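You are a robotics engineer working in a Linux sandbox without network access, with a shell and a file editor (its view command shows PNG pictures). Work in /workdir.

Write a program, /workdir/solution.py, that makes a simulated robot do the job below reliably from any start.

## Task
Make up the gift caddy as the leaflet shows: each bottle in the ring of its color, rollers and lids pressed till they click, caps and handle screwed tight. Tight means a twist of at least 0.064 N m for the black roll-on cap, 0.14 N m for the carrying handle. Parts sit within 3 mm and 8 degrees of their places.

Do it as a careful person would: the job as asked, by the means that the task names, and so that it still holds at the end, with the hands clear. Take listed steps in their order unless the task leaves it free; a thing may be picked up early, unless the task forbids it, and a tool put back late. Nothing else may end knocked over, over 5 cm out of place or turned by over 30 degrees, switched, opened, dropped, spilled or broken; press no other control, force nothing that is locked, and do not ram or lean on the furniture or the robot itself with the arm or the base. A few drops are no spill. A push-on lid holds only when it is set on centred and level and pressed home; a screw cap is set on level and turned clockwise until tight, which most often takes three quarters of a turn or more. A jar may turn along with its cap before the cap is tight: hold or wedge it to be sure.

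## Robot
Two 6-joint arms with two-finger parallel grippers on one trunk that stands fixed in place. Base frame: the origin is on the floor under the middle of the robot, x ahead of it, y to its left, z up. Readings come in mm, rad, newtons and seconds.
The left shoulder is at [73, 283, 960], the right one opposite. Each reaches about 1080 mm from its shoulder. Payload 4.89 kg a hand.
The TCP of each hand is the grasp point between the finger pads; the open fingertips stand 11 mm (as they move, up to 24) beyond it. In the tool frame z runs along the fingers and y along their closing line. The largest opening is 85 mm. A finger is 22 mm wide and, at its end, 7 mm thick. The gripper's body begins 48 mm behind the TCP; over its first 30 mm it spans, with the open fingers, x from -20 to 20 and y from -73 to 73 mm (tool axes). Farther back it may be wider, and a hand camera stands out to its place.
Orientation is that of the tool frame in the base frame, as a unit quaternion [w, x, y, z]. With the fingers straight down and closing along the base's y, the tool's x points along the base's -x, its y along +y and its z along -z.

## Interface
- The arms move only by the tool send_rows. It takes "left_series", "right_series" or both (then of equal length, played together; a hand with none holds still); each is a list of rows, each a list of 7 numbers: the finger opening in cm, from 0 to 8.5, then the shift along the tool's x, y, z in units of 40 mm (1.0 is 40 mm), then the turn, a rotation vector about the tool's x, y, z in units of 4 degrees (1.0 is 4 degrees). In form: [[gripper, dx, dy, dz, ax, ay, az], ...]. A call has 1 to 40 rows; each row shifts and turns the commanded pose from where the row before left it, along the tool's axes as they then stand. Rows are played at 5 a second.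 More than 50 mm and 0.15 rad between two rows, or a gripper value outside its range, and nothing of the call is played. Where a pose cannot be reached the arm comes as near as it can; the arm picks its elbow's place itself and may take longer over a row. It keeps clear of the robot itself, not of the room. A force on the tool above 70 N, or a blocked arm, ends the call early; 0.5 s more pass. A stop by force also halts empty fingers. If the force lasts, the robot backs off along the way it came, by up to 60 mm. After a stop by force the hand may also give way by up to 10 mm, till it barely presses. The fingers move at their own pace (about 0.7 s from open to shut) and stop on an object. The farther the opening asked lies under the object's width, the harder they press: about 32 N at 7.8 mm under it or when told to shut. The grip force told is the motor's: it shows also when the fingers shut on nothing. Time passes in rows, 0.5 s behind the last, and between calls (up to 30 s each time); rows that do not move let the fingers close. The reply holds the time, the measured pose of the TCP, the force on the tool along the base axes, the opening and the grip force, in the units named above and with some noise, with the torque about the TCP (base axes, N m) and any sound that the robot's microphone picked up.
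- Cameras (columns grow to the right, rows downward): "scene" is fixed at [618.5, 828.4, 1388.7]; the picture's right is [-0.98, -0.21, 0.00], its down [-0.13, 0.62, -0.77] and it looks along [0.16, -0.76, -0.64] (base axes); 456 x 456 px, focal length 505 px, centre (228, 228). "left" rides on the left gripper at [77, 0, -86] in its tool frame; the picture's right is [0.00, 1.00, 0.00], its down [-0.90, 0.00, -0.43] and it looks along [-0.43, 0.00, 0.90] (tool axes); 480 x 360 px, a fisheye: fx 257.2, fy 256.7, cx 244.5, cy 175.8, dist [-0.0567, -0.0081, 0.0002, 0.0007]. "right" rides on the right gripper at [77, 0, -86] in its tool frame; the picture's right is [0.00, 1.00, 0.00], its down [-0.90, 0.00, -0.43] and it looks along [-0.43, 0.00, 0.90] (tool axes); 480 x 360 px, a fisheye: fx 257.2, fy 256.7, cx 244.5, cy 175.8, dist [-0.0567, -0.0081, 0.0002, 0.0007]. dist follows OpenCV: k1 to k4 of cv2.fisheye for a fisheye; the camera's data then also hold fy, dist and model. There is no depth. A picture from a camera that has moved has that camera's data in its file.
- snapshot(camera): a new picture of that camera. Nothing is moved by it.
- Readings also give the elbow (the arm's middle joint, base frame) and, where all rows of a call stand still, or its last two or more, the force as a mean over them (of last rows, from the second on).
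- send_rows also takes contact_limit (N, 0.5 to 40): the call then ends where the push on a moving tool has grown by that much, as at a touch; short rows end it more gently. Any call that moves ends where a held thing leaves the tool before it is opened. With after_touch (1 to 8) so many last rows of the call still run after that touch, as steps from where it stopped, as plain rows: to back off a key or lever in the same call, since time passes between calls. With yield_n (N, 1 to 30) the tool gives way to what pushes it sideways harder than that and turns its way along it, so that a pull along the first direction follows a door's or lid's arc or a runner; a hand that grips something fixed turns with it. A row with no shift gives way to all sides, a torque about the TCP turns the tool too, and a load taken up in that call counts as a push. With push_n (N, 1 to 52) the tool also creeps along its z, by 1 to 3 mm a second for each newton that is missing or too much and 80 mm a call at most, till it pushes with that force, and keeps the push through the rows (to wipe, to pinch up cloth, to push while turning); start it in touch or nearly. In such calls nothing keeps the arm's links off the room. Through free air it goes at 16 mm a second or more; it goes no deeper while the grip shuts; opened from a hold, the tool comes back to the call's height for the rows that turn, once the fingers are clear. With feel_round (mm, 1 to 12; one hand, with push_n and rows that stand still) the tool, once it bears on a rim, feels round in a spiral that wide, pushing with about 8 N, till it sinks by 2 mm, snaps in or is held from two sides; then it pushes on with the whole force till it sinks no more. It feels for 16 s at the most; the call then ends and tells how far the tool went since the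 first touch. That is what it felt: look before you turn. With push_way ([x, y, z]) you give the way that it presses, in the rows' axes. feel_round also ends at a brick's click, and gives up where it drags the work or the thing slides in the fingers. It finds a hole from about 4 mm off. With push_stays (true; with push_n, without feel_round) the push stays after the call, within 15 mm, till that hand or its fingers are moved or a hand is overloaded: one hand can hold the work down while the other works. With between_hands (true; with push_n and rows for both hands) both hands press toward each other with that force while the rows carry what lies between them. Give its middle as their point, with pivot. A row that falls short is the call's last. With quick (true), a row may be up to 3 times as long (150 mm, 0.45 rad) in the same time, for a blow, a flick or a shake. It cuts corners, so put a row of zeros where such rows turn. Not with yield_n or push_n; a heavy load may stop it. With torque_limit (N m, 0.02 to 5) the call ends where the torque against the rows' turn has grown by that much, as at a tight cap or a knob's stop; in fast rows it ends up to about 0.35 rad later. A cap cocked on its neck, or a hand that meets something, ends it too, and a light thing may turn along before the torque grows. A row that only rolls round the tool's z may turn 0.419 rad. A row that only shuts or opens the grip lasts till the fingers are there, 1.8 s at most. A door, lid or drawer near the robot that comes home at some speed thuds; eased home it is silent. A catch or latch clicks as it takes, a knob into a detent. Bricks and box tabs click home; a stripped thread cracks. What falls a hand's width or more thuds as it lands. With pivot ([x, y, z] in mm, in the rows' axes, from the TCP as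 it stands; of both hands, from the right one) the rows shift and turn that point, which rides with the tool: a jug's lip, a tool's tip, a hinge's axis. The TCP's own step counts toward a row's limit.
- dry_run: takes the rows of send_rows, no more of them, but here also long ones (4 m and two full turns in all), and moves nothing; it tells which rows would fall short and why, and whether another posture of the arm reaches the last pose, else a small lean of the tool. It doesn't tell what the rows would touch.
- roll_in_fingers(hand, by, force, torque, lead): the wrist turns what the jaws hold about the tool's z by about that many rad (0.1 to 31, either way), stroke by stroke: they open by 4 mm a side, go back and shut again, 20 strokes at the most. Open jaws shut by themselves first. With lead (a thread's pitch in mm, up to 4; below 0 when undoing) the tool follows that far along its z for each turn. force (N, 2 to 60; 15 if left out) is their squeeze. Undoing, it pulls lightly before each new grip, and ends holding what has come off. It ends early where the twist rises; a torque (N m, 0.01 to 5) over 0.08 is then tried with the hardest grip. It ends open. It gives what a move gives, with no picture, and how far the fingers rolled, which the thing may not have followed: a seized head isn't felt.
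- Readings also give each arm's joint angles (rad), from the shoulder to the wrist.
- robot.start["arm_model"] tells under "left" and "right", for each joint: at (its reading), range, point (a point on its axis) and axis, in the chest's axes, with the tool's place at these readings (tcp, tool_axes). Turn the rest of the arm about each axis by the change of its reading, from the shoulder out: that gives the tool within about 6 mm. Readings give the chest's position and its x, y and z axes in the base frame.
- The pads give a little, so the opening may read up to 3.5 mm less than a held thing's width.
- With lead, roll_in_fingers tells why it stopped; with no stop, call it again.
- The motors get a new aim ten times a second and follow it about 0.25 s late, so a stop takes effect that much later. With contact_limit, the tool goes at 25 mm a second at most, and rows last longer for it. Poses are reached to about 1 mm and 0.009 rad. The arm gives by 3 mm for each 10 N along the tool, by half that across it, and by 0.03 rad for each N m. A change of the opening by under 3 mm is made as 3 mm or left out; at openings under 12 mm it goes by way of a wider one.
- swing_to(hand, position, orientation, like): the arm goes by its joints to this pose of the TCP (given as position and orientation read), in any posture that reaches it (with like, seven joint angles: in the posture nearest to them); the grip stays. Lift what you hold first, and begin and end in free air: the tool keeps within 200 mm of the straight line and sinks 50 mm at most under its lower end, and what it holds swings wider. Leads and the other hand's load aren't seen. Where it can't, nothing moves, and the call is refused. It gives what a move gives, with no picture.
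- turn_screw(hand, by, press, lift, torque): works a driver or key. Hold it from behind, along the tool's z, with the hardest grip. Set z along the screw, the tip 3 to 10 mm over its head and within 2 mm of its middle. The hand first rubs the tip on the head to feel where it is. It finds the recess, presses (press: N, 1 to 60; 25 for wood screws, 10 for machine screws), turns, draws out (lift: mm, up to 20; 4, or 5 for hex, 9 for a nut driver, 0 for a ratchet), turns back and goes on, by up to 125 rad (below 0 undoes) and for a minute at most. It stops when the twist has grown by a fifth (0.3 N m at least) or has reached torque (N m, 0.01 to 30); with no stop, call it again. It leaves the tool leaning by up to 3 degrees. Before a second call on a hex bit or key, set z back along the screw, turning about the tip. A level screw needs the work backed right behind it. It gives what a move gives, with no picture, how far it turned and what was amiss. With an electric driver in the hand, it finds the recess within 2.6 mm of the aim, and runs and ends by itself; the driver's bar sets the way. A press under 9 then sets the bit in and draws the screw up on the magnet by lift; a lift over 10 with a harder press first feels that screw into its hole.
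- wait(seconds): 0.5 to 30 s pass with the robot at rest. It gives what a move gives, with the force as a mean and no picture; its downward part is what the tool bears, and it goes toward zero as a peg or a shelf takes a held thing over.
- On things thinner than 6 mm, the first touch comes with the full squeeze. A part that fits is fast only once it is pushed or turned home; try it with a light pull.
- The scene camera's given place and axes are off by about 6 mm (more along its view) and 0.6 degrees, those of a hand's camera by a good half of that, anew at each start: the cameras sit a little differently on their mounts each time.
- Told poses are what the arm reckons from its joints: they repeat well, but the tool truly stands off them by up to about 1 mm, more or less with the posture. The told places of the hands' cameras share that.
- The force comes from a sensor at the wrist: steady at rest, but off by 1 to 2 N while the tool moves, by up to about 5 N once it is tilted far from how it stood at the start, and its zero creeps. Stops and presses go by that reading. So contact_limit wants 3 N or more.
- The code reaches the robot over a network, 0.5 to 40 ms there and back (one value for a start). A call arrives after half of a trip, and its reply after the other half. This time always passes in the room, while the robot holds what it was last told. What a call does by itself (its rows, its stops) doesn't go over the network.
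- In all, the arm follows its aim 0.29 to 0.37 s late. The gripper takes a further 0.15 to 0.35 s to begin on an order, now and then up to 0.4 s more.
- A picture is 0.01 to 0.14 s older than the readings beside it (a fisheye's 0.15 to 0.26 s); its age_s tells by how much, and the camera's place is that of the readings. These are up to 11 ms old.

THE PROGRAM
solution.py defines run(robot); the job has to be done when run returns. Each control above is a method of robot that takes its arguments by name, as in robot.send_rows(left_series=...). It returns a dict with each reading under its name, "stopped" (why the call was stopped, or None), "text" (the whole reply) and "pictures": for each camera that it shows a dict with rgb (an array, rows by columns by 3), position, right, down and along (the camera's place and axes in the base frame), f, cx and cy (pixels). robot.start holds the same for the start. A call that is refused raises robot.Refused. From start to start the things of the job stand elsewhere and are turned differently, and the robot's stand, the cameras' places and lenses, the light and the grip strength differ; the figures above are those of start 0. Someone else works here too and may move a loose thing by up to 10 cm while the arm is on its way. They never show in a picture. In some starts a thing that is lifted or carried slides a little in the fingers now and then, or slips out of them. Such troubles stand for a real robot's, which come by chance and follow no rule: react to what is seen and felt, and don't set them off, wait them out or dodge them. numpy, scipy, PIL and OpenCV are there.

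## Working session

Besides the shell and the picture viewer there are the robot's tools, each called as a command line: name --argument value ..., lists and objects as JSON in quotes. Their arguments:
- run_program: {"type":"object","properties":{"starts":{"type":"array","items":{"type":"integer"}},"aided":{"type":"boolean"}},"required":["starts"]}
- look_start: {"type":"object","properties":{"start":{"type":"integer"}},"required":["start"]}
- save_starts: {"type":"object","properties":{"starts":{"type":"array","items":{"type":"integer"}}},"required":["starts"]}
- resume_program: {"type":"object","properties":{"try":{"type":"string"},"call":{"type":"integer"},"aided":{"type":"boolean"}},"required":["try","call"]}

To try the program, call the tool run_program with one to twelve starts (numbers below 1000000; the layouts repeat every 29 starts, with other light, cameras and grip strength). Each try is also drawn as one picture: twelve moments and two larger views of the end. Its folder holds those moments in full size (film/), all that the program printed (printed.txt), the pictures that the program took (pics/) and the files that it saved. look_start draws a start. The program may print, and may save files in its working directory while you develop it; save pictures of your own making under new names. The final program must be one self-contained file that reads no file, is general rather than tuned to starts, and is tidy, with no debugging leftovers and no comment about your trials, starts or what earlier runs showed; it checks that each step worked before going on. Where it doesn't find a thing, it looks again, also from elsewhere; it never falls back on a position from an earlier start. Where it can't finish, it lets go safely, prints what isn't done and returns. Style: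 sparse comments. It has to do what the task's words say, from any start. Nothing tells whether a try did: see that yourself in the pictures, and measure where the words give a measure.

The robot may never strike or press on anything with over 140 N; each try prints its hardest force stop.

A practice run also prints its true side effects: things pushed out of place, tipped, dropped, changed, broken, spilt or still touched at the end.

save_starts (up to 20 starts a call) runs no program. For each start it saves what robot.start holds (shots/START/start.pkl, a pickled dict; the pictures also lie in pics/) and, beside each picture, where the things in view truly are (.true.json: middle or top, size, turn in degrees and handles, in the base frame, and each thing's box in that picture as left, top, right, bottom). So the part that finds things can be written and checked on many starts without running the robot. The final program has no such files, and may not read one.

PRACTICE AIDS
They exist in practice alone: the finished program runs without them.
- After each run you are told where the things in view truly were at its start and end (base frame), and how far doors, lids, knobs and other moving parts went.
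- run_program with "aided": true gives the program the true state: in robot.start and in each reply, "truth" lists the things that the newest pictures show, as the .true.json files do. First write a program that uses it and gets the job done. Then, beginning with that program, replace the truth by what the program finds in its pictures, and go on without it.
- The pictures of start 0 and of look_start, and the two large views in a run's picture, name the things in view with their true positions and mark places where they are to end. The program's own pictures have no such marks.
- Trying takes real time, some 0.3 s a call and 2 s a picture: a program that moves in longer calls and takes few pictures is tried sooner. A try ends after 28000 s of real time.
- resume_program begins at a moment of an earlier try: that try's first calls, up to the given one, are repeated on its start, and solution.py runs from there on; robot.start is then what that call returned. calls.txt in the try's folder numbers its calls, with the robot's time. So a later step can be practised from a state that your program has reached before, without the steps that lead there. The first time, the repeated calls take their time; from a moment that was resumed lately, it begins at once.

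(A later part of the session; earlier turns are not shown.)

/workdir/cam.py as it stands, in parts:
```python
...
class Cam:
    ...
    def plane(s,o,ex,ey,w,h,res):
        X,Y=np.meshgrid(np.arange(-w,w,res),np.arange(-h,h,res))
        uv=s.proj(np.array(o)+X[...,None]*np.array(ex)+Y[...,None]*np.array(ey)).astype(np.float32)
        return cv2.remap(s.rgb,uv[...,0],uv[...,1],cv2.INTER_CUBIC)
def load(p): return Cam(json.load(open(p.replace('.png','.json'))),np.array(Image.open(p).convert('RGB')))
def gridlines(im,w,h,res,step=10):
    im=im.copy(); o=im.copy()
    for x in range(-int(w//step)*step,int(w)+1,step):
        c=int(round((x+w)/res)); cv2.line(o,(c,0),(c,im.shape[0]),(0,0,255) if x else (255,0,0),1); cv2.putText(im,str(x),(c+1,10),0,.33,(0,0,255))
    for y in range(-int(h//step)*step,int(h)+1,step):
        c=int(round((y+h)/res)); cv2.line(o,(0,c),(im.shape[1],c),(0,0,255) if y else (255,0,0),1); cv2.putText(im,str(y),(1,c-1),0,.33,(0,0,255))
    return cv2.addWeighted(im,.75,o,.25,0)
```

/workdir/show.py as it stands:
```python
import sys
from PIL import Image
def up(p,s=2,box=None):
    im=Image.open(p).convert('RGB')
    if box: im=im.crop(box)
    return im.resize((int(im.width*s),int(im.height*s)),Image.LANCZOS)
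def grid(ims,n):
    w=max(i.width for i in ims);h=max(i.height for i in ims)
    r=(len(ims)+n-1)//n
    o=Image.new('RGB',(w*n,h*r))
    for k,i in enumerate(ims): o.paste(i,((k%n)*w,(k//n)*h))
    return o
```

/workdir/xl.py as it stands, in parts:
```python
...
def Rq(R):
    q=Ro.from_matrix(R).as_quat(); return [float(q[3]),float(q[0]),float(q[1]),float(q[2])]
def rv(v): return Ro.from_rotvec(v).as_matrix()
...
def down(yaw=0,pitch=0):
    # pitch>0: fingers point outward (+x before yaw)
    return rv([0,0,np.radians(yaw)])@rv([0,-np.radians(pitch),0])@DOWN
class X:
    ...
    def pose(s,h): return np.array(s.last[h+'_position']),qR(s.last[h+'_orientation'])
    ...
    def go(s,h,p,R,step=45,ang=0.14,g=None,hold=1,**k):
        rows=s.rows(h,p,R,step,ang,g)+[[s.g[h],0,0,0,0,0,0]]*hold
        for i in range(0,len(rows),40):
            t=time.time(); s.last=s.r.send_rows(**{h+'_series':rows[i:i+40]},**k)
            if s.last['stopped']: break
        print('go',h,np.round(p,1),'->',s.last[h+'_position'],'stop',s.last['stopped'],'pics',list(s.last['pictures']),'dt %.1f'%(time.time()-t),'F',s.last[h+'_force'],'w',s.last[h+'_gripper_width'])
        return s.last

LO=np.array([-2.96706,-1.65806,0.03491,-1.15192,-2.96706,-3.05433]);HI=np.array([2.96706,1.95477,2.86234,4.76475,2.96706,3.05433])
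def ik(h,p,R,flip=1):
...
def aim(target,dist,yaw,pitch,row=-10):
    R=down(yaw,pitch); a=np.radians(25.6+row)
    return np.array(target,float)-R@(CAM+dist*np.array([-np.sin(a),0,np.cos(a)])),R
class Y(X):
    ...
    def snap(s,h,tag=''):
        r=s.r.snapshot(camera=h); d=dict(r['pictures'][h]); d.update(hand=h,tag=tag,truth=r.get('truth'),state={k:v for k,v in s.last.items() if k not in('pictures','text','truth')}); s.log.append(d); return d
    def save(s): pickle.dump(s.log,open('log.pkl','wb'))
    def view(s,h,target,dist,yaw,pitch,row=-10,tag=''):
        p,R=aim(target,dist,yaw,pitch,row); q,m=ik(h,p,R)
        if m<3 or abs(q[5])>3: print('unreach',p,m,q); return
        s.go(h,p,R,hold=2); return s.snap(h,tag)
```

```bash
cd /workdir; cat > prof.py <<'E'
import pickle,numpy as np,cv2
from cam import *
from xl import rv
from show import *
X=pickle.load(open('cal006.pkl','rb'))
def fix(c,h):
    k=4+(0 if h=='left' else 6); c.p=c.p+c.R@X[k:k+3];c.R=c.R@rv(X[k+3:k+6]/200); return c
def L5(n): return fix(load(f'runs/005_start1/pics/{n}.png'),n.split('_')[1])
def side(c,P,a,w,h,res,step=5):
    a=np.array(a,float);a/=np.linalg.norm(a);e=np.cross(a,np.array(P)-c.p);e/=np.linalg.norm(e)
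    v=(np.array(P)-c.p);print('view angle to axis',np.degrees(np.arccos(v@a/np.linalg.norm(v))),np.linalg.norm(v))
    return Image.fromarray(gridlines(c.plane(P,e,-a,w,h,res),w,h,res,step))
def ax(y): y=np.radians(y); return [np.sin(y),-np.cos(y),0]
E
cat > solution.py <<'E'
import sys; sys.path.insert(0,'/workdir')
from xl import *
def run(robot):
    x=Y(robot)
    h='left'
    x.go(h,[850,400,900],down())
    x.view(h,[911,372,748],100,0,-10,row=-25,tag='roller')
    x.view(h,[911,372,748],120,-60,0,row=-15,tag='roller')
    x.go(h,[880,400,880],down())
    x.view(h,[974,273,753],125,0,10,row=-20,tag='bottle')
    x.go(h,[880,400,880],down())
    x.view(h,[792,371,753],130,0,0,row=-20,tag='cap')
    x.go(h,[800,400,900],down())
    x.view(h,[792,371,753],150,90,20,row=0,tag='cap')
    x.go(h,[800,400,900],down())
    x.view(h,[792,371,753],150,-90,20,row=0,tag='cap')
    x.go(h,[700,400,950],down())
    x.go('right',[500,-600,1100],down())
    x.go(h,[700,0,980],down(-40,20))
    for t,d,yaw,p in[([860,-370,760],200,-40,30),([893,-275,794],160,-40,30),([893,-275,794],150,-60,40),([813,-250,767],150,-50,35),([966,-300,750],200,-45,30)]:
        x.view(h,t,d,yaw,p,row=0,tag='r')
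    x.go(h,[700,0,980],down(-40,20))
    x.save()
E
```

```text
(no output)
```

run_program --starts '[1]' --aided true

```text
start 1: the program ran to its end; ended at 35 s after 19 calls; force stops 0; side effects: none; picture: runs/007_start1/film.png
truly, at the start (base frame, mm): caddy block middle [804.0, -29.0, 752.0], turned 22.0 degrees; lavender roll-on bottle middle [942.0, 200.0, 777.0], turned -156.0 degrees; tea tree roll-on bottle middle [812.0, 277.0, 787.0], turned -39.0 degrees; rose roll-on bottle middle [974.0, 273.0, 753.0], turned 90.0 degrees; citrus roll-on bottle middle [981.0, 156.0, 753.0], turned -79.0 degrees; honey balm pot middle [813.0, -250.0, 767.0], turned -90.0 degrees; honey balm pot middle [661.0, -243.0, 757.0], turned 75.0 degrees; honey balm pot middle [813.0, -400.0, 767.0], turned -90.0 degrees; small honey dipper middle [893.0, -275.0, 794.0], turned -90.0 degrees; ball roller middle [911.0, 372.0, 748.0], turned -161.0 degrees; black roll-on cap middle [792.0, 371.0, 753.0], turned 8.0 degrees; ball roller middle [808.0, 235.0, 758.0], turned -165.0 degrees; black roll-on cap middle [721.0, 384.0, 755.0], turned 59.0 degrees; ball roller middle [772.0, 221.0, 758.0], turned -32.0 degrees; black roll-on cap middle [729.0, 277.0, 765.0], turned 168.0 degrees; ball roller middle [755.0, 130.0, 758.0], turned -73.0 degrees
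truly, at the end (base frame, mm): caddy block middle [804.0, -29.0, 752.0], turned 22.0 degrees; lavender roll-on bottle middle [942.0, 200.0, 777.0], turned -156.0 degrees; tea tree roll-on bottle middle [812.0, 277.0, 787.0], turned -39.0 degrees; rose roll-on bottle middle [974.0, 273.0, 753.0], turned 90.0 degrees; citrus roll-on bottle middle [981.0, 156.0, 753.0], turned -79.0 degrees; honey balm pot middle [813.0, -250.0, 767.0], turned -90.0 degrees; honey balm pot middle [661.0, -243.0, 757.0], turned 75.0 degrees; honey balm pot middle [813.0, -400.0, 767.0], turned -90.0 degrees; small honey dipper middle [893.0, -275.0, 794.0], turned -90.0 degrees; ball roller middle [911.0, 372.0, 748.0], turned -161.0 degrees; black roll-on cap middle [792.0, 371.0, 753.0], turned 8.0 degrees; ball roller middle [808.0, 235.0, 758.0], turned -165.0 degrees; black roll-on cap middle [721.0, 384.0, 755.0], turned 59.0 degrees; ball roller middle [772.0, 221.0, 758.0], turned -32.0 degrees; black roll-on cap middle [729.0, 277.0, 765.0], turned 168.0 degrees; ball roller middle [755.0, 130.0, 758.0], turned -73.0 degrees
go left [850 400 900] -> [849.4, 400.9, 899.3] stop None pics [] dt 2.0 F [-0.2, -0.6, -0.8] w 85.3
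unreach [988.22904993 372.         748.59283972] -47.89068755578228 [-0.08894961  1.51964658  0.          1.3457898   1.58622252 -0.08760522]
go left [938.5 324.4 780. ] -> [938.9, 323.9, 780.8] stop None pics [] dt 2.1 F [-0.4, -0.4, -0.4] w 85.3
go left [880 400 880] -> [880.7, 400.1, 879.7] stop None pics [] dt 1.9 F [-0.2, -0.4, -0.3] w 85.3
unreach [1031.14896268  273.          802.07276377] -18.09135493946974 [0.01397664 1.49523496 0.         1.66975118 1.57322327 0.01376433]
go left [880 400 880] -> [879.9, 399.7, 880.6] stop None pics [] dt 0.7 F [-0.2, -0.7, -0.3] w 85.3
go left [856.3 371.  796.4] -> [855.6, 371.1, 796.0] stop None pics [] dt 1.3 F [-0.2, 0.0, 0.1] w 85.3
go left [800 400 900] -> [800.0, 399.6, 901.0] stop None pics [] dt 1.1 F [-0.2, -0.2, -0.4] w 85.3
go left [792.  365.6 803.5] -> [792.4, 365.5, 802.6] stop None pics [] dt 2.3 F [-1.0, -0.3, -0.5] w 85.3
go left [800 400 900] -> [799.7, 400.0, 900.7] stop None pics [] dt 2.4 F [-0.1, -0.2, -0.9] w 85.3
go left [792.  376.4 803.5] -> [792.1, 377.3, 803.0] stop None pics [] dt 2.5 F [0.0, -0.7, 0.1] w 85.3
go left [700 400 950] -> [700.2, 399.1, 950.8] stop None pics [] dt 2.2 F [0.3, 0.1, -0.4] w 85.3
go right [ 500 -600 1100] -> [499.7, -600.4, 1100.3] stop None pics [] dt 1.8 F [0.1, 0.1, -0.1] w 85.3
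go left [700   0 980] -> [699.8, 0.1, 980.0] stop None pics [] dt 1.8 F [0.8, -0.5, -1.3] w 85.3
unreach [ 817.608063   -334.4289413   837.01521596] -36.4183962620059 [ 0.65242054  1.52785361  0.          2.05099995  1.54794672 -0.03959392]
unreach [ 875.89100742 -260.64385063  848.41653582] -29.59059418052857 [ 0.55209413  1.51359327  0.          2.03257055  1.49797246 -0.12669678]
unreach [ 881.83130372 -255.65525058  839.58048831] -11.643957103468779 [ 0.48244335  1.56218362  0.          2.17879416  1.21959591 -0.45186705]
go left [ 801.2 -236.   814.4] -> [800.3, -235.9, 813.4] stop None pics [] dt 1.8 F [0.9, -0.6, -1.3] w 85.3
unreach [ 926.86959916 -260.86959916  827.01521596] -69.23104823531003 [ 0.51425132  1.53921304  0.          2.04684695  1.4364745  -0.23625324]
go left [700   0 980] -> [700.5, 0.5, 980.1] stop None pics [] dt 2.1 F [0.9, -0.8, -0.9] w 85.3
```

```bash
cd /workdir; python3 - <<'E'
from prof import *
L=pickle.load(open('runs/007_start1/log.pkl','rb'))
C=[fix(Cam(d),'left') for d in L]
ims=[side(C[0],[911,372,748],ax(-161),20,20,.085),side(L5('021_left'),[911,372,748],ax(-161),20,20,.085),side(L5('028_left'),[755,130,758],ax(-73),20,20,.085),side(L5('028_left'),[772,221,758],ax(-32),20,20,.085)]
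ims+=[side(c,[792,371,753],ax(8),25,25,.106) for c in C[1:4]]+[side(C[4],[813,-250,767.5],[0,0,1],35,35,.149)]
a=grid(ims,4)
ims=[side(L5('007_left'),[981,156,753],ax(-79),28,48,.12),side(L5('018_left'),[974,273,753],ax(90),28,48,.12),side(C[4],[893,-275,794],[0,0,1],28,55,.137),side(L5('037_right'),[857,-380,760],[0,-1,0],28,75,.188)]
b=grid(ims,4)
o=Image.new('RGB',(a.width,a.height+b.height));o.paste(a,(0,0));o.paste(b,(0,a.height));o.save('v/a.png')
E
```

```text
view angle to axis 98.98376587705364 118.57936583549393
view angle to axis 97.54758710849708 213.9698745891077
view angle to axis 98.86719981138519 226.80964207943876
view angle to axis 104.58827870751084 220.82824202216605
view angle to axis 87.61214646545707 127.7681733429897
view angle to axis 134.07773613420918 146.41243618083718
view angle to axis 45.623491883593154 147.70031657962642
view angle to axis 119.72148433878782 147.4135511039761
view angle to axis 123.93764337222913 213.2630414657599
view angle to axis 53.72905843549868 198.79849127149973
view angle to axis 102.9157474755059 208.4186854739994
view angle to axis 79.82145220586467 267.0306483389803
```

View /workdir/v/a.png

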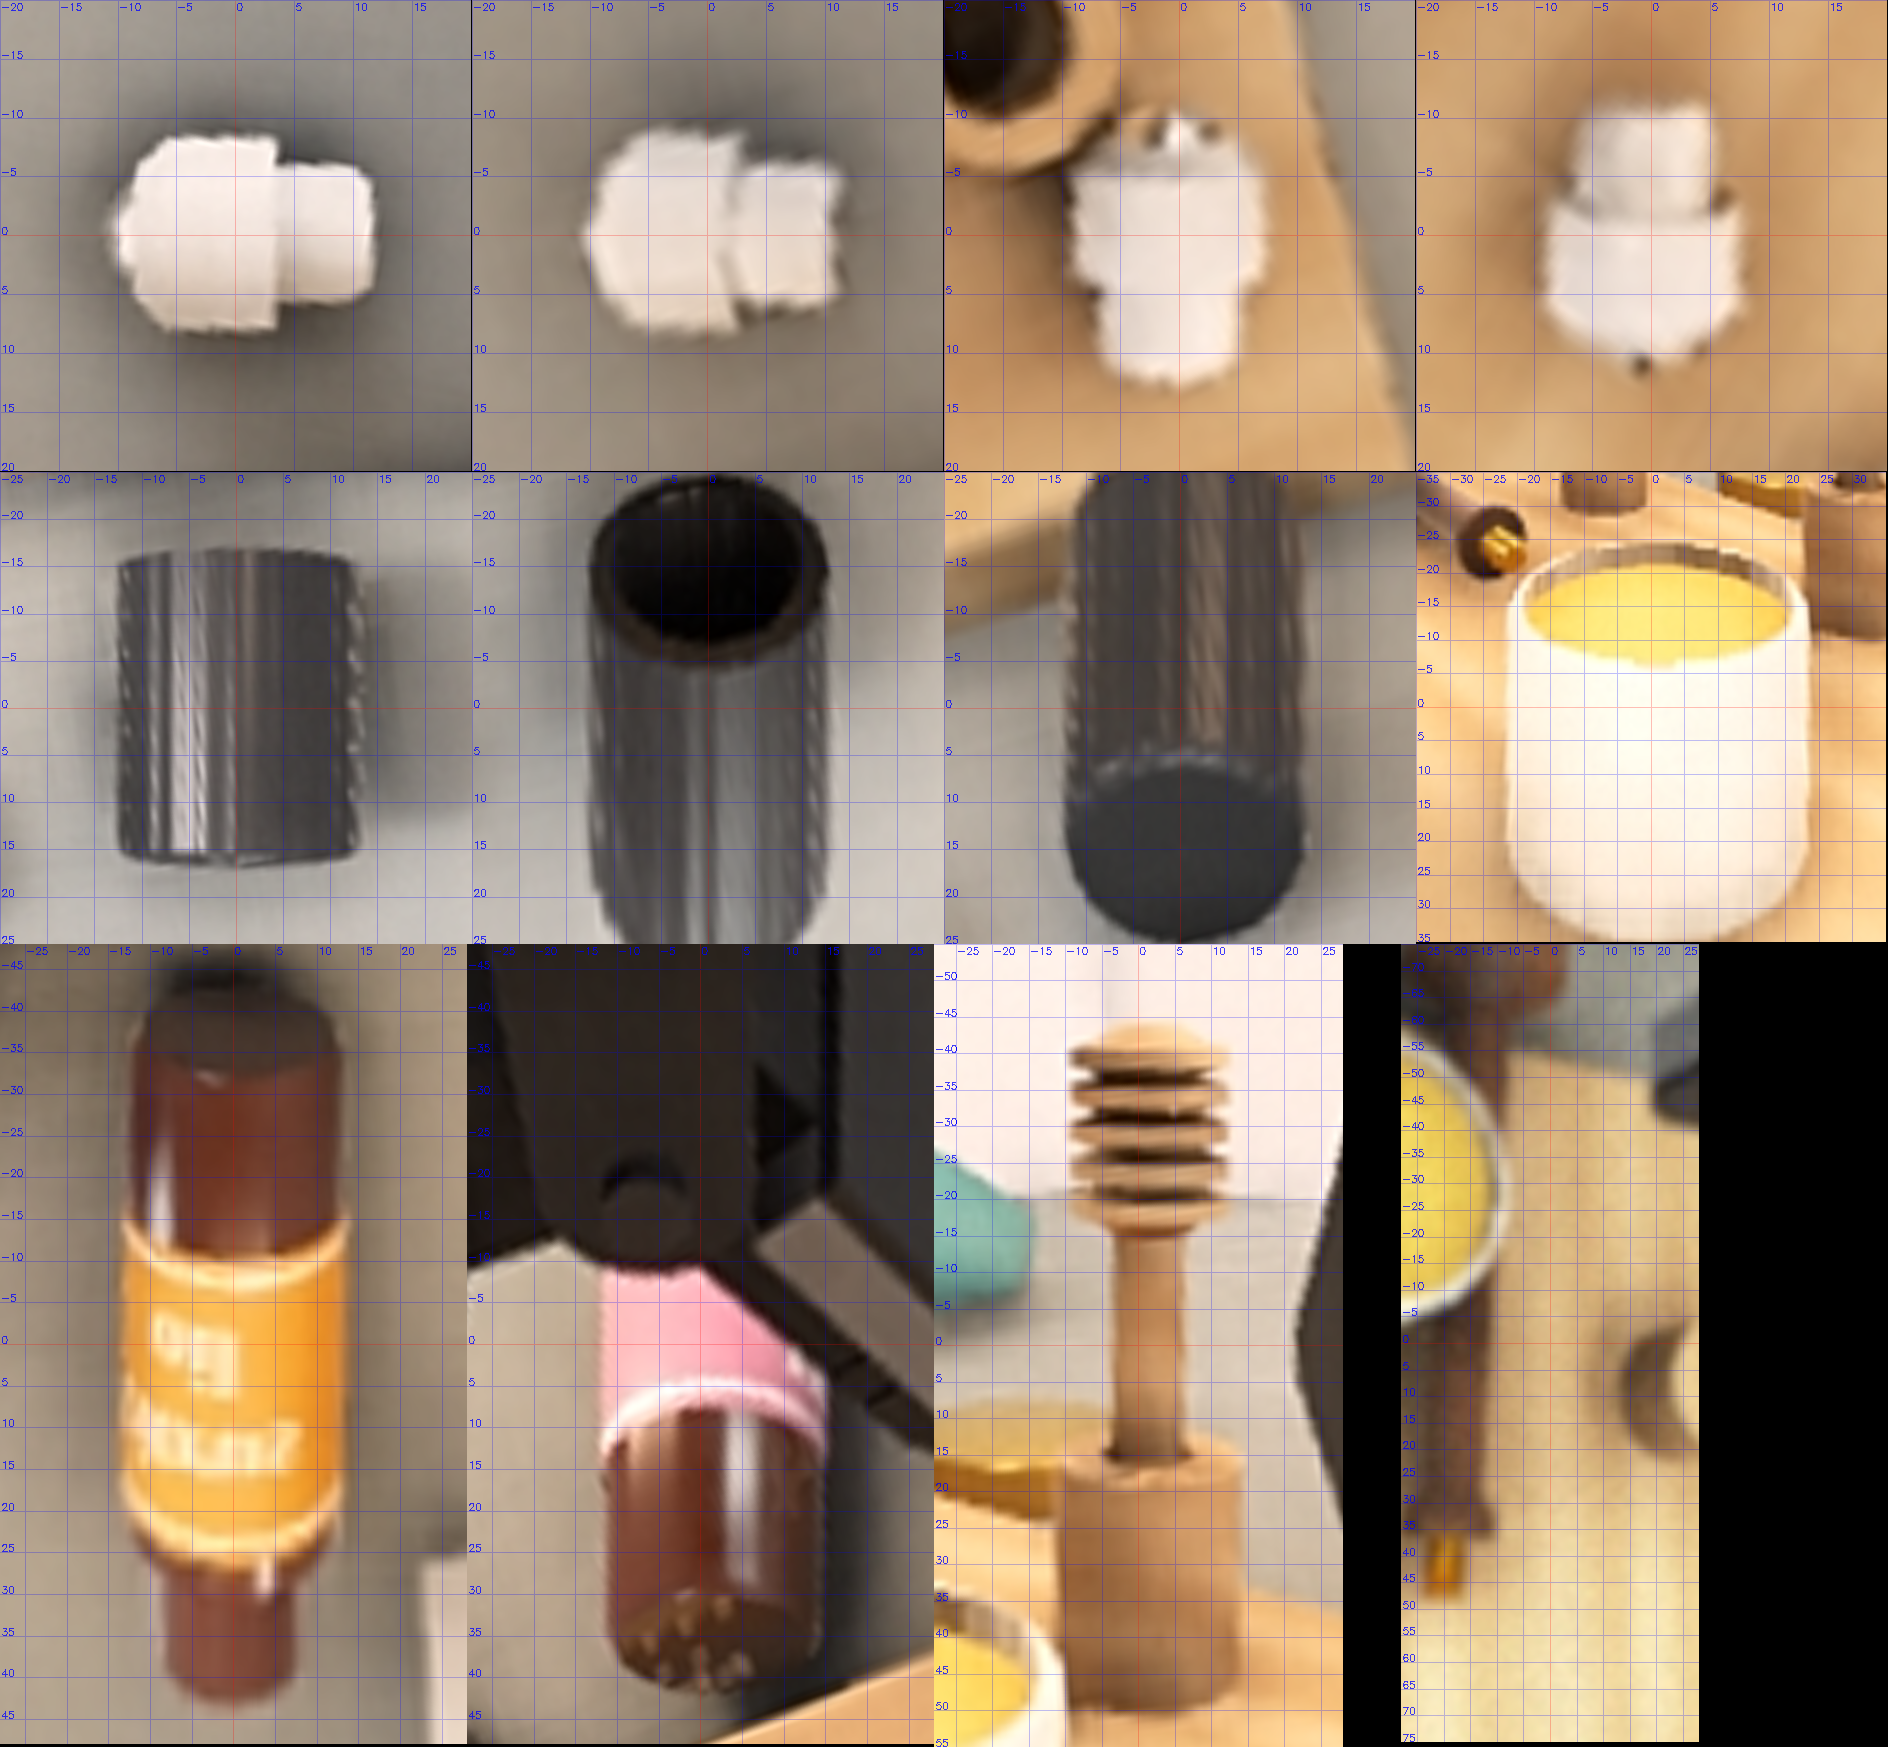

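```bash
cd /workdir; cat >> xl.py <<'E'
def brief(r,h):
    extra={k:v for k,v in r.items() if k not in('pictures','text','truth','stopped','t','chest position','chest axes') and not any(k.startswith(p) for p in('left_','right_','left joints','right joints'))}
    return f"p{r.get(h+'_position')} F{r.get(h+'_mean force',r.get(h+'_force'))} T{r.get(h+'_torque')} w{r.get(h+'_gripper_width')} g{r.get(h+'_grasp_force')} stop={r['stopped']} {extra}"
def hole(c,X,Y,z): a=np.radians(c[2]); return np.array([c[0]+X*np.cos(a)-Y*np.sin(a),c[1]+X*np.sin(a)+Y*np.cos(a),z])
class Z(Y):
    def __init__(s,robot):
        super().__init__(robot)
        for h in('left','right'):
            w=robot.start[h+'_gripper_width']; s.g[h]=min(8.5,w/10) if robot.start[h+'_grasp_force']<5 else max(0,w/10-.8)
    def go(s,h,p,R,step=45,ang=0.14,g=None,hold=1,say='',**k):
        rows=s.rows(h,p,R,step,ang,g)+[[s.g[h],0,0,0,0,0,0]]*hold
        for i in range(0,len(rows),40):
            s.last=s.r.send_rows(**{h+'_series':rows[i:i+40]},**k)
            if s.last['stopped']: break
        if say or s.last['stopped']: print(say,np.round(p,1),brief(s.last,h))
        return s.last
    def fine(s,h,p,R,**k):
        s.go(h,p,R,**k)
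        for i in range(3):
            p0,R0=s.pose(h); e=np.linalg.norm(p0-p),np.linalg.norm(Ro.from_matrix(R0.T@R).as_rotvec())
            print('  err %.2f %.4f'%e,end='')
            if e[0]<.25 and e[1]<.003: break
            s.go(h,p,R)
        print()
    def grip(s,h,g,n=3,say='grip'):
        s.g[h]=g; s.last=s.r.send_rows(**{h+'_series':[[g,0,0,0,0,0,0]]*n}); print(say,g,brief(s.last,h))
    def still(s,h,n=3,say='still',**k):
        s.last=s.r.send_rows(**{h+'_series':[[s.g[h],0,0,0,0,0,0]]*n},**k); print(say,k,brief(s.last,h))
    def call(s,name,h,**k):
        s.last=getattr(s.r,name)(hand=h,**k); print(name,k,brief(s.last,h))
def frame(z,y):
    z=np.array(z,float);z/=np.linalg.norm(z);y=np.array(y,float);y-=z*(y@z);y/=np.linalg.norm(y);return np.c_[np.cross(y,z),y,z]
E
cat > solution.py <<'E'
import sys; sys.path.insert(0,'/workdir')
from xl import *
def run(robot):
    x=Z(robot); h='left'; C=(803.6,-29.0,22.4); D=down()
    x.go(h,[812,277,900],D,g=4.5)
    x.fine(h,[812,277,850],D); x.fine(h,[812,277,812],D)
    x.grip(h,1.8); x.go(h,[812,277,900],D,say='lift'); x.snap(h)
    H=hole(C,-28,46,0)
    x.go(h,H+[0,0,900],D); x.fine(h,H+[0,0,832],D); x.snap(h)
    x.go(h,H+[0,0,795],D,contact_limit=5,say='insert'); x.still(h); x.snap(h)
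    x.still(h,5,push_n=20)
    p,R=x.pose(h); x.go(h,p,R@rv([0,0,.5]),ang=.05,torque_limit=.2,say='twist'); x.still(h)
    x.grip(h,4.5); x.go(h,H+[0,0,900],D)
    # roller
    y=np.radians(-32); a=-np.array([np.sin(y),-np.cos(y),0]); P=np.array([771.3,221.3,758]); print('a',a)
    x.go(h,P+[0,0,130],D); x.snap(h)
    x.save()
E
```

```text
(no output)
```

run_program --starts '[1]'

```text
start 1: the program ran to its end; ended at 37 s after 28 calls; force stops 0; side effects: none; picture: runs/008_start1/film.png
truly, at the start (base frame, mm): caddy block middle [804.0, -29.0, 752.0], turned 22.0 degrees; lavender roll-on bottle middle [942.0, 200.0, 777.0], turned -156.0 degrees; tea tree roll-on bottle middle [812.0, 277.0, 787.0], turned -39.0 degrees; rose roll-on bottle middle [974.0, 273.0, 753.0], turned 90.0 degrees; citrus roll-on bottle middle [981.0, 156.0, 753.0], turned -79.0 degrees; honey balm pot middle [813.0, -250.0, 767.0], turned -90.0 degrees; honey balm pot middle [661.0, -243.0, 757.0], turned 75.0 degrees; honey balm pot middle [813.0, -400.0, 767.0], turned -90.0 degrees; small honey dipper middle [893.0, -275.0, 794.0], turned -90.0 degrees; ball roller middle [911.0, 372.0, 748.0], turned -161.0 degrees; black roll-on cap middle [792.0, 371.0, 753.0], turned 8.0 degrees; ball roller middle [808.0, 235.0, 758.0], turned -165.0 degrees; black roll-on cap middle [721.0, 384.0, 755.0], turned 59.0 degrees; ball roller middle [772.0, 221.0, 758.0], turned -32.0 degrees; black roll-on cap middle [729.0, 277.0, 765.0], turned 168.0 degrees; ball roller middle [755.0, 130.0, 758.0], turned -73.0 degrees
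truly, at the end (base frame, mm): caddy block middle [804.0, -29.0, 752.0], turned 22.0 degrees; lavender roll-on bottle middle [942.0, 200.0, 777.0], turned -156.0 degrees; tea tree roll-on bottle middle [761.0, 3.0, 786.0], turned -66.0 degrees; rose roll-on bottle middle [974.0, 273.0, 753.0], turned 90.0 degrees; citrus roll-on bottle middle [981.0, 156.0, 753.0], turned -79.0 degrees; honey balm pot middle [813.0, -250.0, 767.0], turned -90.0 degrees; honey balm pot middle [661.0, -243.0, 757.0], turned 75.0 degrees; honey balm pot middle [813.0, -400.0, 767.0], turned -90.0 degrees; small honey dipper middle [893.0, -275.0, 794.0], turned -90.0 degrees; ball roller middle [911.0, 372.0, 748.0], turned -161.0 degrees; black roll-on cap middle [792.0, 371.0, 753.0], turned 8.0 degrees; ball roller middle [808.0, 235.0, 758.0], turned -165.0 degrees; black roll-on cap middle [721.0, 384.0, 755.0], turned 59.0 degrees; ball roller middle [772.0, 221.0, 758.0], turned -32.0 degrees; black roll-on cap middle [729.0, 277.0, 765.0], turned 168.0 degrees; ball roller middle [755.0, 130.0, 758.0], turned -73.0 degrees
  err 0.95 0.0020  err 0.81 0.0020  err 0.76 0.0020
  err 0.46 0.0117  err 0.86 0.0020  err 0.67 0.0000
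grip 1.8 p[812.3, 277.5, 812.2] F[-0.22, -0.21, 0.03] T[0.03, -0.02, -0.02] w25.6 g36.4 stop=None {}
lift [812 277 900] p[812.0, 276.7, 899.9] F[-0.1, -0.5, -1.0] T[0.09, -0.01, -0.03] w25.6 g36.1 stop=None {}
  err 0.92 0.0040  err 0.62 0.0063  err 0.63 0.0082
insert [760.2   2.9 795. ] p[760.5, 3.1, 811.3] F[-0.2, 0.1, 0.9] T[-0.02, -0.01, 0.0] w25.6 g36.1 stop=stopped in row 1 (left hand): the force on the tool changed by as much as was asked; the commanded pose now lies on the row's line, as far along as the tool got {'stopped in row 1 (left hand)': "the force on the tool changed by as much as was asked; the commanded pose now lies on the row's line, as far along as the tool got"}
still {} p[760.5, 3.1, 811.4] F[-0.03, -0.16, -0.19] T[0.02, 0.01, 0.02] w25.6 g36.1 stop=None {}
still {'push_n': 20} p[760.4, 3.0, 811.3] F[-4.5, 2.04, 15.75] T[0.14, 0.16, 0.02] w25.6 g36.2 stop=None {}
twist [760.4   3.  811.3] p[761.1, 2.9, 811.4] F[-1.5, 0.8, 17.6] T[0.08, -0.04, 0.04] w25.6 g35.8 stop=None {}
still {} p[761.1, 2.9, 811.4] F[-1.49, 0.83, 17.76] T[0.09, 0.0, -0.01] w25.6 g35.8 stop=None {}
grip 4.5 p[761.1, 2.9, 811.4] F[0.15, -0.63, 0.05] T[0.08, 0.0, -0.01] w45.7 g0.0 stop=None {}
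a [ 0.52991926  0.8480481  -0.        ]
```

```bash
cd /workdir; cat > solution.py <<'E'
import sys; sys.path.insert(0,'/workdir')
from xl import *
def run(robot):
    x=Z(robot); h='left'; D=down(); cmd=x.pose(h)
    def mv(p,R,hold=1,step=45,say=''):
        nonlocal cmd
        rows=x.rows(h,p,R,step=step,frm=cmd)+[[8.5,0,0,0,0,0,0]]*hold
        x.last=robot.send_rows(left_series=rows); cmd=(np.array(p,float),R); q,Q=x.pose(h)
        print(say,len(rows),np.round(q-p,1),np.round(Ro.from_matrix(Q@R.T).as_rotvec()*1000))
    rng=np.random.default_rng(0)
    for i in range(4):
        P=np.array([800,200,900.])+rng.normal(0,40,3); R=down(rng.normal(0,40),rng.normal(0,10))
        mv(P+[0,0,30],R,0,say='far'); mv(P,R,0,say='down'); mv(P,R,0,say=' same'); mv(P,R,4,say=' same')
        for d in (.3,.6,1,2,1,0): mv(P+[d,0,0],R,0,say='  dx%.1f'%d)
E
```

```text
(no output)
```

run_program --starts '[1]'

```text
start 1: the program ran to its end; ended at 41 s after 40 calls; force stops 0; side effects: none; picture: runs/009_start1/film.png
truly, at the start (base frame, mm): caddy block middle [804.0, -29.0, 752.0], turned 22.0 degrees; lavender roll-on bottle middle [942.0, 200.0, 777.0], turned -156.0 degrees; tea tree roll-on bottle middle [812.0, 277.0, 787.0], turned -39.0 degrees; rose roll-on bottle middle [974.0, 273.0, 753.0], turned 90.0 degrees; citrus roll-on bottle middle [981.0, 156.0, 753.0], turned -79.0 degrees; honey balm pot middle [813.0, -250.0, 767.0], turned -90.0 degrees; honey balm pot middle [661.0, -243.0, 757.0], turned 75.0 degrees; honey balm pot middle [813.0, -400.0, 767.0], turned -90.0 degrees; small honey dipper middle [893.0, -275.0, 794.0], turned -90.0 degrees; ball roller middle [911.0, 372.0, 748.0], turned -161.0 degrees; black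 roll-on cap middle [792.0, 371.0, 753.0], turned 8.0 degrees; ball roller middle [808.0, 235.0, 758.0], turned -165.0 degrees; black roll-on cap middle [721.0, 384.0, 755.0], turned 59.0 degrees; ball roller middle [772.0, 221.0, 758.0], turned -32.0 degrees; black roll-on cap middle [729.0, 277.0, 765.0], turned 168.0 degrees; ball roller middle [755.0, 130.0, 758.0], turned -73.0 degrees
truly, at the end (base frame, mm): caddy block middle [804.0, -29.0, 752.0], turned 22.0 degrees; lavender roll-on bottle middle [942.0, 200.0, 777.0], turned -156.0 degrees; tea tree roll-on bottle middle [812.0, 277.0, 787.0], turned -39.0 degrees; rose roll-on bottle middle [974.0, 273.0, 753.0], turned 90.0 degrees; citrus roll-on bottle middle [981.0, 156.0, 753.0], turned -79.0 degrees; honey balm pot middle [813.0, -250.0, 767.0], turned -90.0 degrees; honey balm pot middle [661.0, -243.0, 757.0], turned 75.0 degrees; honey balm pot middle [813.0, -400.0, 767.0], turned -90.0 degrees; small honey dipper middle [893.0, -275.0, 794.0], turned -90.0 degrees; ball roller middle [911.0, 372.0, 748.0], turned -161.0 degrees; black roll-on cap middle [792.0, 371.0, 753.0], turned 8.0 degrees; ball roller middle [808.0, 235.0, 758.0], turned -165.0 degrees; black roll-on cap middle [721.0, 384.0, 755.0], turned 59.0 degrees; ball roller middle [772.0, 221.0, 758.0], turned -32.0 degrees; black roll-on cap middle [729.0, 277.0, 765.0], turned 168.0 degrees; ball roller middle [755.0, 130.0, 758.0], turned -73.0 degrees
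far 6 [ 0.3 -0.3 -0.6] [-1.  1.  1.]
down 1 [ 0.4 -0.2  0.5] [-0. -1.  1.]
 same 1 [ 0.2 -0.2  0.4] [-0. -1.  1.]
 same 5 [ 0.2 -0.2  0.3] [-0. -1.  1.]
  dx0.3 1 [-0.1 -0.2  0.3] [-0. -1.  1.]
  dx0.6 1 [0.3 0.4 0.4] [-0. -1.  1.]
  dx1.0 1 [-0.1  0.4  0.4] [-0. -1.  1.]
  dx2.0 1 [ 0.4 -0.3  0.4] [-0. -1.  1.]
  dx1.0 1 [-0.   0.4  0.6] [-0. -3.  1.]
  dx0.0 1 [0.2 0.1 0.4] [-0. -1.  1.]
far 5 [-0.4  0.   0.3] [-3. -3. -1.]
down 1 [ 0.   0.1 -0.2] [-2. -2.  4.]
 same 1 [0.  0.1 0. ] [-2. -4.  4.]
 same 5 [0.  0.1 0. ] [-2. -4.  4.]
  dx0.3 1 [-0.3  0.1  0. ] [-2. -4.  4.]
  dx0.6 1 [0.2 0.4 0. ] [-2. -4.  4.]
  dx1.0 1 [-0.4  0.1  0.2] [-2. -4.  4.]
  dx2.0 1 [-0.2  0.5  0.1] [-2. -4.  4.]
  dx1.0 1 [-0.2  0.   0.2] [-2. -4.  4.]
  dx0.0 1 [-0.2 -0.4  0.2] [-2. -4.  4.]
far 3 [-0.1 -0.4  0. ] [-3. -0. -0.]
down 1 [ 0.1 -0.2  0.3] [-3. -0. -0.]
 same 1 [ 0.1 -0.2  0.4] [-3. -0. -0.]
 same 5 [ 0.1 -0.2  0.4] [-3. -0. -0.]
  dx0.3 1 [-0.2 -0.2  0.4] [-3. -0. -0.]
  dx0.6 1 [ 0.4 -0.1  0.5] [-3. -0. -0.]
  dx1.0 1 [ 0.  -0.2  0.5] [-3. -0. -0.]
  dx2.0 1 [0.1 0.4 0.5] [-3. -0. -0.]
  dx1.0 1 [ 0.  -0.1  0.2] [-3. -0. -0.]
  dx0.0 1 [ 0.  -0.3  0.6] [-3. -0. -0.]
far 5 [-0.1  0.5  0.1] [-4. -1.  3.]
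down 1 [-0.1  0.2  0.3] [-4.  1.  2.]
 same 1 [-0.   0.3  0.1] [-4.  1.  2.]
 same 5 [-0.   0.3  0.1] [-4.  1.  2.]
  dx0.3 1 [-0.3  0.3  0.1] [-4.  1.  2.]
  dx0.6 1 [ 0.5 -0.2 -0.2] [-4.  1.  2.]
  dx1.0 1 [-0.  -0.1 -0. ] [-4.  1.  2.]
  dx2.0 1 [-0.1  0.6  0.1] [-4.  1.  2.]
  dx1.0 1 [-0.1  0.1 -0. ] [-4. -1.  3.]
  dx0.0 1 [-0.1 -0.3  0.2] [-4. -1.  3.]
```

```bash
cd /workdir; cat >> xl.py <<'E'
def tip(w): return 11.2+np.sqrt(57.49**2-(37-(85.4-w)/2)**2)-44
class W(Z):
    def __init__(s,robot):
        super().__init__(robot); s.cmd={h:s.pose(h) for h in('left','right')}
    def sync(s,h): s.cmd[h]=s.pose(h)
    def go(s,h,p,R,step=45,ang=0.14,g=None,hold=0,say='',**k):
        q,m=ik(h,p,R)
        if m<0 or (q>HI).any() or (q<LO).any(): print('!! unreachable',p,np.round(q,2),m)
        rows=s.rows(h,p,R,step,ang,g,frm=s.cmd[h])+[[s.g[h],0,0,0,0,0,0]]*hold
        for i in range(0,len(rows),40):
            s.last=s.r.send_rows(**{h+'_series':rows[i:i+40]},**k)
            if s.last['stopped']: break
        s.cmd[h]=(np.array(p,float),R)
        if s.last['stopped'] or 'push_n' in k: s.sync(h)
        if say or s.last['stopped']: print(say,np.round(p,1),brief(s.last,h))
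        return s.last
    def swing(s,h,p,R):
        q,m=ik(h,p,R); s.last=s.r.swing_to(hand=h,position=[float(v) for v in p],orientation=Rq(R),like=[float(v) for v in np.insert(q,2,0)]); s.cmd[h]=(np.array(p,float),R)
        print('swing',np.round(p),np.round(q,2),round(m),s.last[h+'_joint angles'],brief(s.last,h))
    def look(s,h,target,dist,yaw,pitch,row=0):
        p,R=aim(target,dist,yaw,pitch,row); s.go(h,p,R,hold=1); return s.snap(h)
_b=brief
def brief(r,h):
    extra={k:v for k,v in r.items() if k not in('pictures','text','truth','stopped','t','chest position','chest axes') and not any(k.startswith(p) for p in('left_','right_','left joints','right joints','stopped'))}
    return f"p{r.get(h+'_position')} F{r.get(h+'_mean force',r.get(h+'_force'))} T{r.get(h+'_torque')} w{r.get(h+'_gripper_width')} g{r.get(h+'_grasp_force')} {(r['stopped'] or '')[:110]} {extra or ''}"
E
cat > solution.py <<'E'
import sys; sys.path.insert(0,'/workdir')
from xl import *
def run(robot):
    x=W(robot); h='left'; C=(803.6,-29.0,22.4); D=down(); Zv=np.array([0,0,1.])
    H=hole(C,-28,46,0)
    a=np.array([.53,.848,0]); P=np.array([771.3,221.3,758])
    z=(-a-Zv)/2**.5; xt=(Zv-a)/2**.5; R=np.c_[xt,np.cross(z,xt),z]
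    corner=P+a*4-Zv*6.5; p=corner+11*xt-tip(16)*z
    x.go(h,p-z*60+Zv*40,R,g=2.8); x.go(h,p-z*40,R,hold=1); x.snap(h); x.go(h,p,R,step=15,say='at roller'); x.grip(h,.8); x.snap(h)
    x.go(h,p+Zv*130,R,say='lift'); x.snap(h)
    o=R.T@(P-11*a-p); at=R.T@a
    R2=down(-60,45); print(R2@at)
    top=823
    x.go(h,H+Zv*(top+70)-R2@o,R2)
    x.go(h,H+Zv*(top+4)-R2@o,R2,step=15,hold=1); x.snap(h)
    x.look('right',H+Zv*top,150,60,40)
    x.go(h,H+Zv*(top-9)-R2@o,R2,step=3,contact_limit=4,say='set'); print('bottom at',x.pose(h)[0]+R2@o); x.snap(h); x.snap('right')
    x.grip(h,2.8); x.go(h,x.cmd[h][0]-R2[:,2]*50,R2); x.snap('right')
    x.go(h,H+Zv*900,D,g=0); x.go(h,H+Zv*870,D)
    x.go(h,H+Zv*850,D,contact_limit=3,say='touch')
    for n in (10,20,30,40,50):
        x.still(h,6,push_n=n)
    x.sync(h); x.go(h,H+Zv*920,D); x.sync(h); x.snap('right')
    # cap
    P=np.array([728.6,277,750.]); x.go(h,P+Zv*150,D,g=3.8); x.go(h,P+Zv*(31-16+24),D,step=25,say='at cap'); x.grip(h,1.8)
    x.go(h,P+Zv*170,D); x.snap(h); x.go(h,H+Zv*920,D); x.go(h,H+Zv*(top+39+3),D,step=15,hold=1); x.snap(h); x.snap('right')
    x.go(h,H+Zv*(top+39-25),D,step=3,contact_limit=4,say='cap set'); x.snap('right')
    x.save()
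E
```

```text
(no output)
```

resume_program --try "runs/008_start1" --call 28

```text
start 1: the program ran to its end; ended at 86 s after 40 calls; force stops 0; side effects: roll cap2 is still touched; picture: runs/010_start1/film.png
truly, at the start (base frame, mm): caddy block middle [804.0, -29.0, 752.0], turned 22.0 degrees; lavender roll-on bottle middle [942.0, 200.0, 777.0], turned -156.0 degrees; tea tree roll-on bottle middle [812.0, 277.0, 787.0], turned -39.0 degrees; rose roll-on bottle middle [974.0, 273.0, 753.0], turned 90.0 degrees; citrus roll-on bottle middle [981.0, 156.0, 753.0], turned -79.0 degrees; honey balm pot middle [813.0, -250.0, 767.0], turned -90.0 degrees; honey balm pot middle [661.0, -243.0, 757.0], turned 75.0 degrees; honey balm pot middle [813.0, -400.0, 767.0], turned -90.0 degrees; small honey dipper middle [893.0, -275.0, 794.0], turned -90.0 degrees; ball roller middle [911.0, 372.0, 748.0], turned -161.0 degrees; black roll-on cap middle [792.0, 371.0, 753.0], turned 8.0 degrees; ball roller middle [808.0, 235.0, 758.0], turned -165.0 degrees; black roll-on cap middle [721.0, 384.0, 755.0], turned 59.0 degrees; ball roller middle [772.0, 221.0, 758.0], turned -32.0 degrees; black roll-on cap middle [729.0, 277.0, 765.0], turned 168.0 degrees; ball roller middle [755.0, 130.0, 758.0], turned -73.0 degrees
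truly, at the end (base frame, mm): caddy block middle [804.0, -29.0, 752.0], turned 22.0 degrees; lavender roll-on bottle middle [942.0, 200.0, 777.0], turned -156.0 degrees; tea tree roll-on bottle middle [761.0, 3.0, 786.0], turned -66.0 degrees; rose roll-on bottle middle [974.0, 273.0, 753.0], turned 90.0 degrees; citrus roll-on bottle middle [981.0, 156.0, 753.0], turned -79.0 degrees; honey balm pot middle [661.0, -243.0, 757.0], turned 75.0 degrees; honey balm pot middle [813.0, -400.0, 767.0], turned -90.0 degrees; ball roller middle [911.0, 372.0, 748.0], turned -161.0 degrees; black roll-on cap middle [792.0, 371.0, 753.0], turned 8.0 degrees; ball roller middle [808.0, 235.0, 758.0], turned -164.0 degrees; black roll-on cap middle [721.0, 384.0, 755.0], turned 59.0 degrees; ball roller middle [761.0, 3.0, 827.0], turned 126.0 degrees; black roll-on cap middle [766.0, 1.0, 851.0], turned 166.0 degrees; ball roller middle [755.0, 130.0, 758.0], turned -73.0 degrees; black roll-on cap middle [832.0, 137.0, 765.0], turned -154.0 degrees; gold balm lid middle [947.0, -236.0, 752.0], turned 179.0 degrees
at roller [778.5 232.9 776.7] p[778.5, 233.8, 776.9] F[-0.9, -0.9, 0.0] T[0.01, -0.03, 0.0] w28.4 g0.1  
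grip 0.8 p[778.8, 233.4, 776.9] F[-1.03, -0.76, 0.45] T[0.04, -0.06, 0.02] w15.8 g36.8  
lift [778.5 232.9 906.7] p[778.1, 232.4, 906.9] F[-0.5, -0.5, 0.7] T[0.03, -0.03, -0.02] w15.8 g36.7  
[-7.98820102e-17  8.73537554e-17  1.00000400e+00]
set [750.8  19.1 838.6] p[752.2, 21.2, 849.6] F[0.6, 1.7, -0.3] T[-0.08, 0.09, -0.17] w15.8 g36.6 stopped in row 4 (left hand): the force on the tool changed by as much as was asked (hand on the other arm); t 
bottom at [761.55204771   5.00177821 824.95215517]
grip 2.8 p[752.6, 22.3, 851.0] F[3.28, 4.7, 0.49] T[-0.23, 0.18, -0.29] w26.6 g0.1  
touch [760.2   2.9 850. ] p[747.9, 3.9, 885.5] F[-6.0, 2.0, -0.6] T[-0.09, -0.38, -0.32] w0.0 g29.7 stopped in row 1 (left hand): the force on the tool changed by as much as was asked (hand on the other arm); t 
still {'push_n': 10} p[748.4, 3.5, 881.6] F[-7.95, 3.7, 5.63] T[-0.64, -0.62, -0.45] w0.0 g29.9  
still {'push_n': 20} p[752.2, 2.3, 861.3] F[0.55, 1.64, 7.36] T[-0.37, 0.12, -0.01] w0.0 g29.4  
still {'push_n': 30} p[753.3, 1.6, 860.2] F[-1.66, 4.61, 26.55] T[-0.51, -0.02, -0.04] w0.0 g29.7  {'heard': 'snap'}
still {'push_n': 40} p[754.4, 1.5, 860.2] F[-2.8, 5.46, 37.59] T[-0.54, -0.05, -0.08] w0.0 g29.5  
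still {'push_n': 50} p[755.6, 0.3, 859.8] F[-4.22, 7.17, 47.58] T[-0.62, -0.16, -0.12] w0.0 g30.1  
at cap [728.6 277.  789. ] p[728.5, 274.2, 792.6] F[0.0, -0.2, 0.4] T[0.02, 0.0, 0.0] w38.2 g0.1  
grip 1.8 p[728.5, 274.4, 792.6] F[-0.18, -0.04, 0.52] T[0.02, -0.03, 0.01] w25.9 g36.6  
cap set [760.2   2.9 837. ] p[766.5, 3.0, 877.7] F[0.6, 0.8, 1.0] T[-0.04, 0.11, 0.0] w25.9 g36.4 stopped in row 4 (left hand): the force on the tool changed by as much as was asked (hand on the other arm); t
```

```bash
cd /workdir; python3 - <<'E'
import pickle
from show import *
L=pickle.load(open('runs/010_start1/log.pkl','rb'))
print([d['hand'] for d in L])
ims=[Image.fromarray(d['rgb']) for d in L]+[up('runs/010_start1/film/11_86s.png' if 0 else sorted(__import__('glob').glob('runs/010_start1/film/*'))[-1],.8)]
grid(ims,4).save('v/a.png')
E
```

```text
['left', 'left', 'left', 'left', 'right', 'left', 'right', 'right', 'right', 'left', 'left', 'right', 'right']
```

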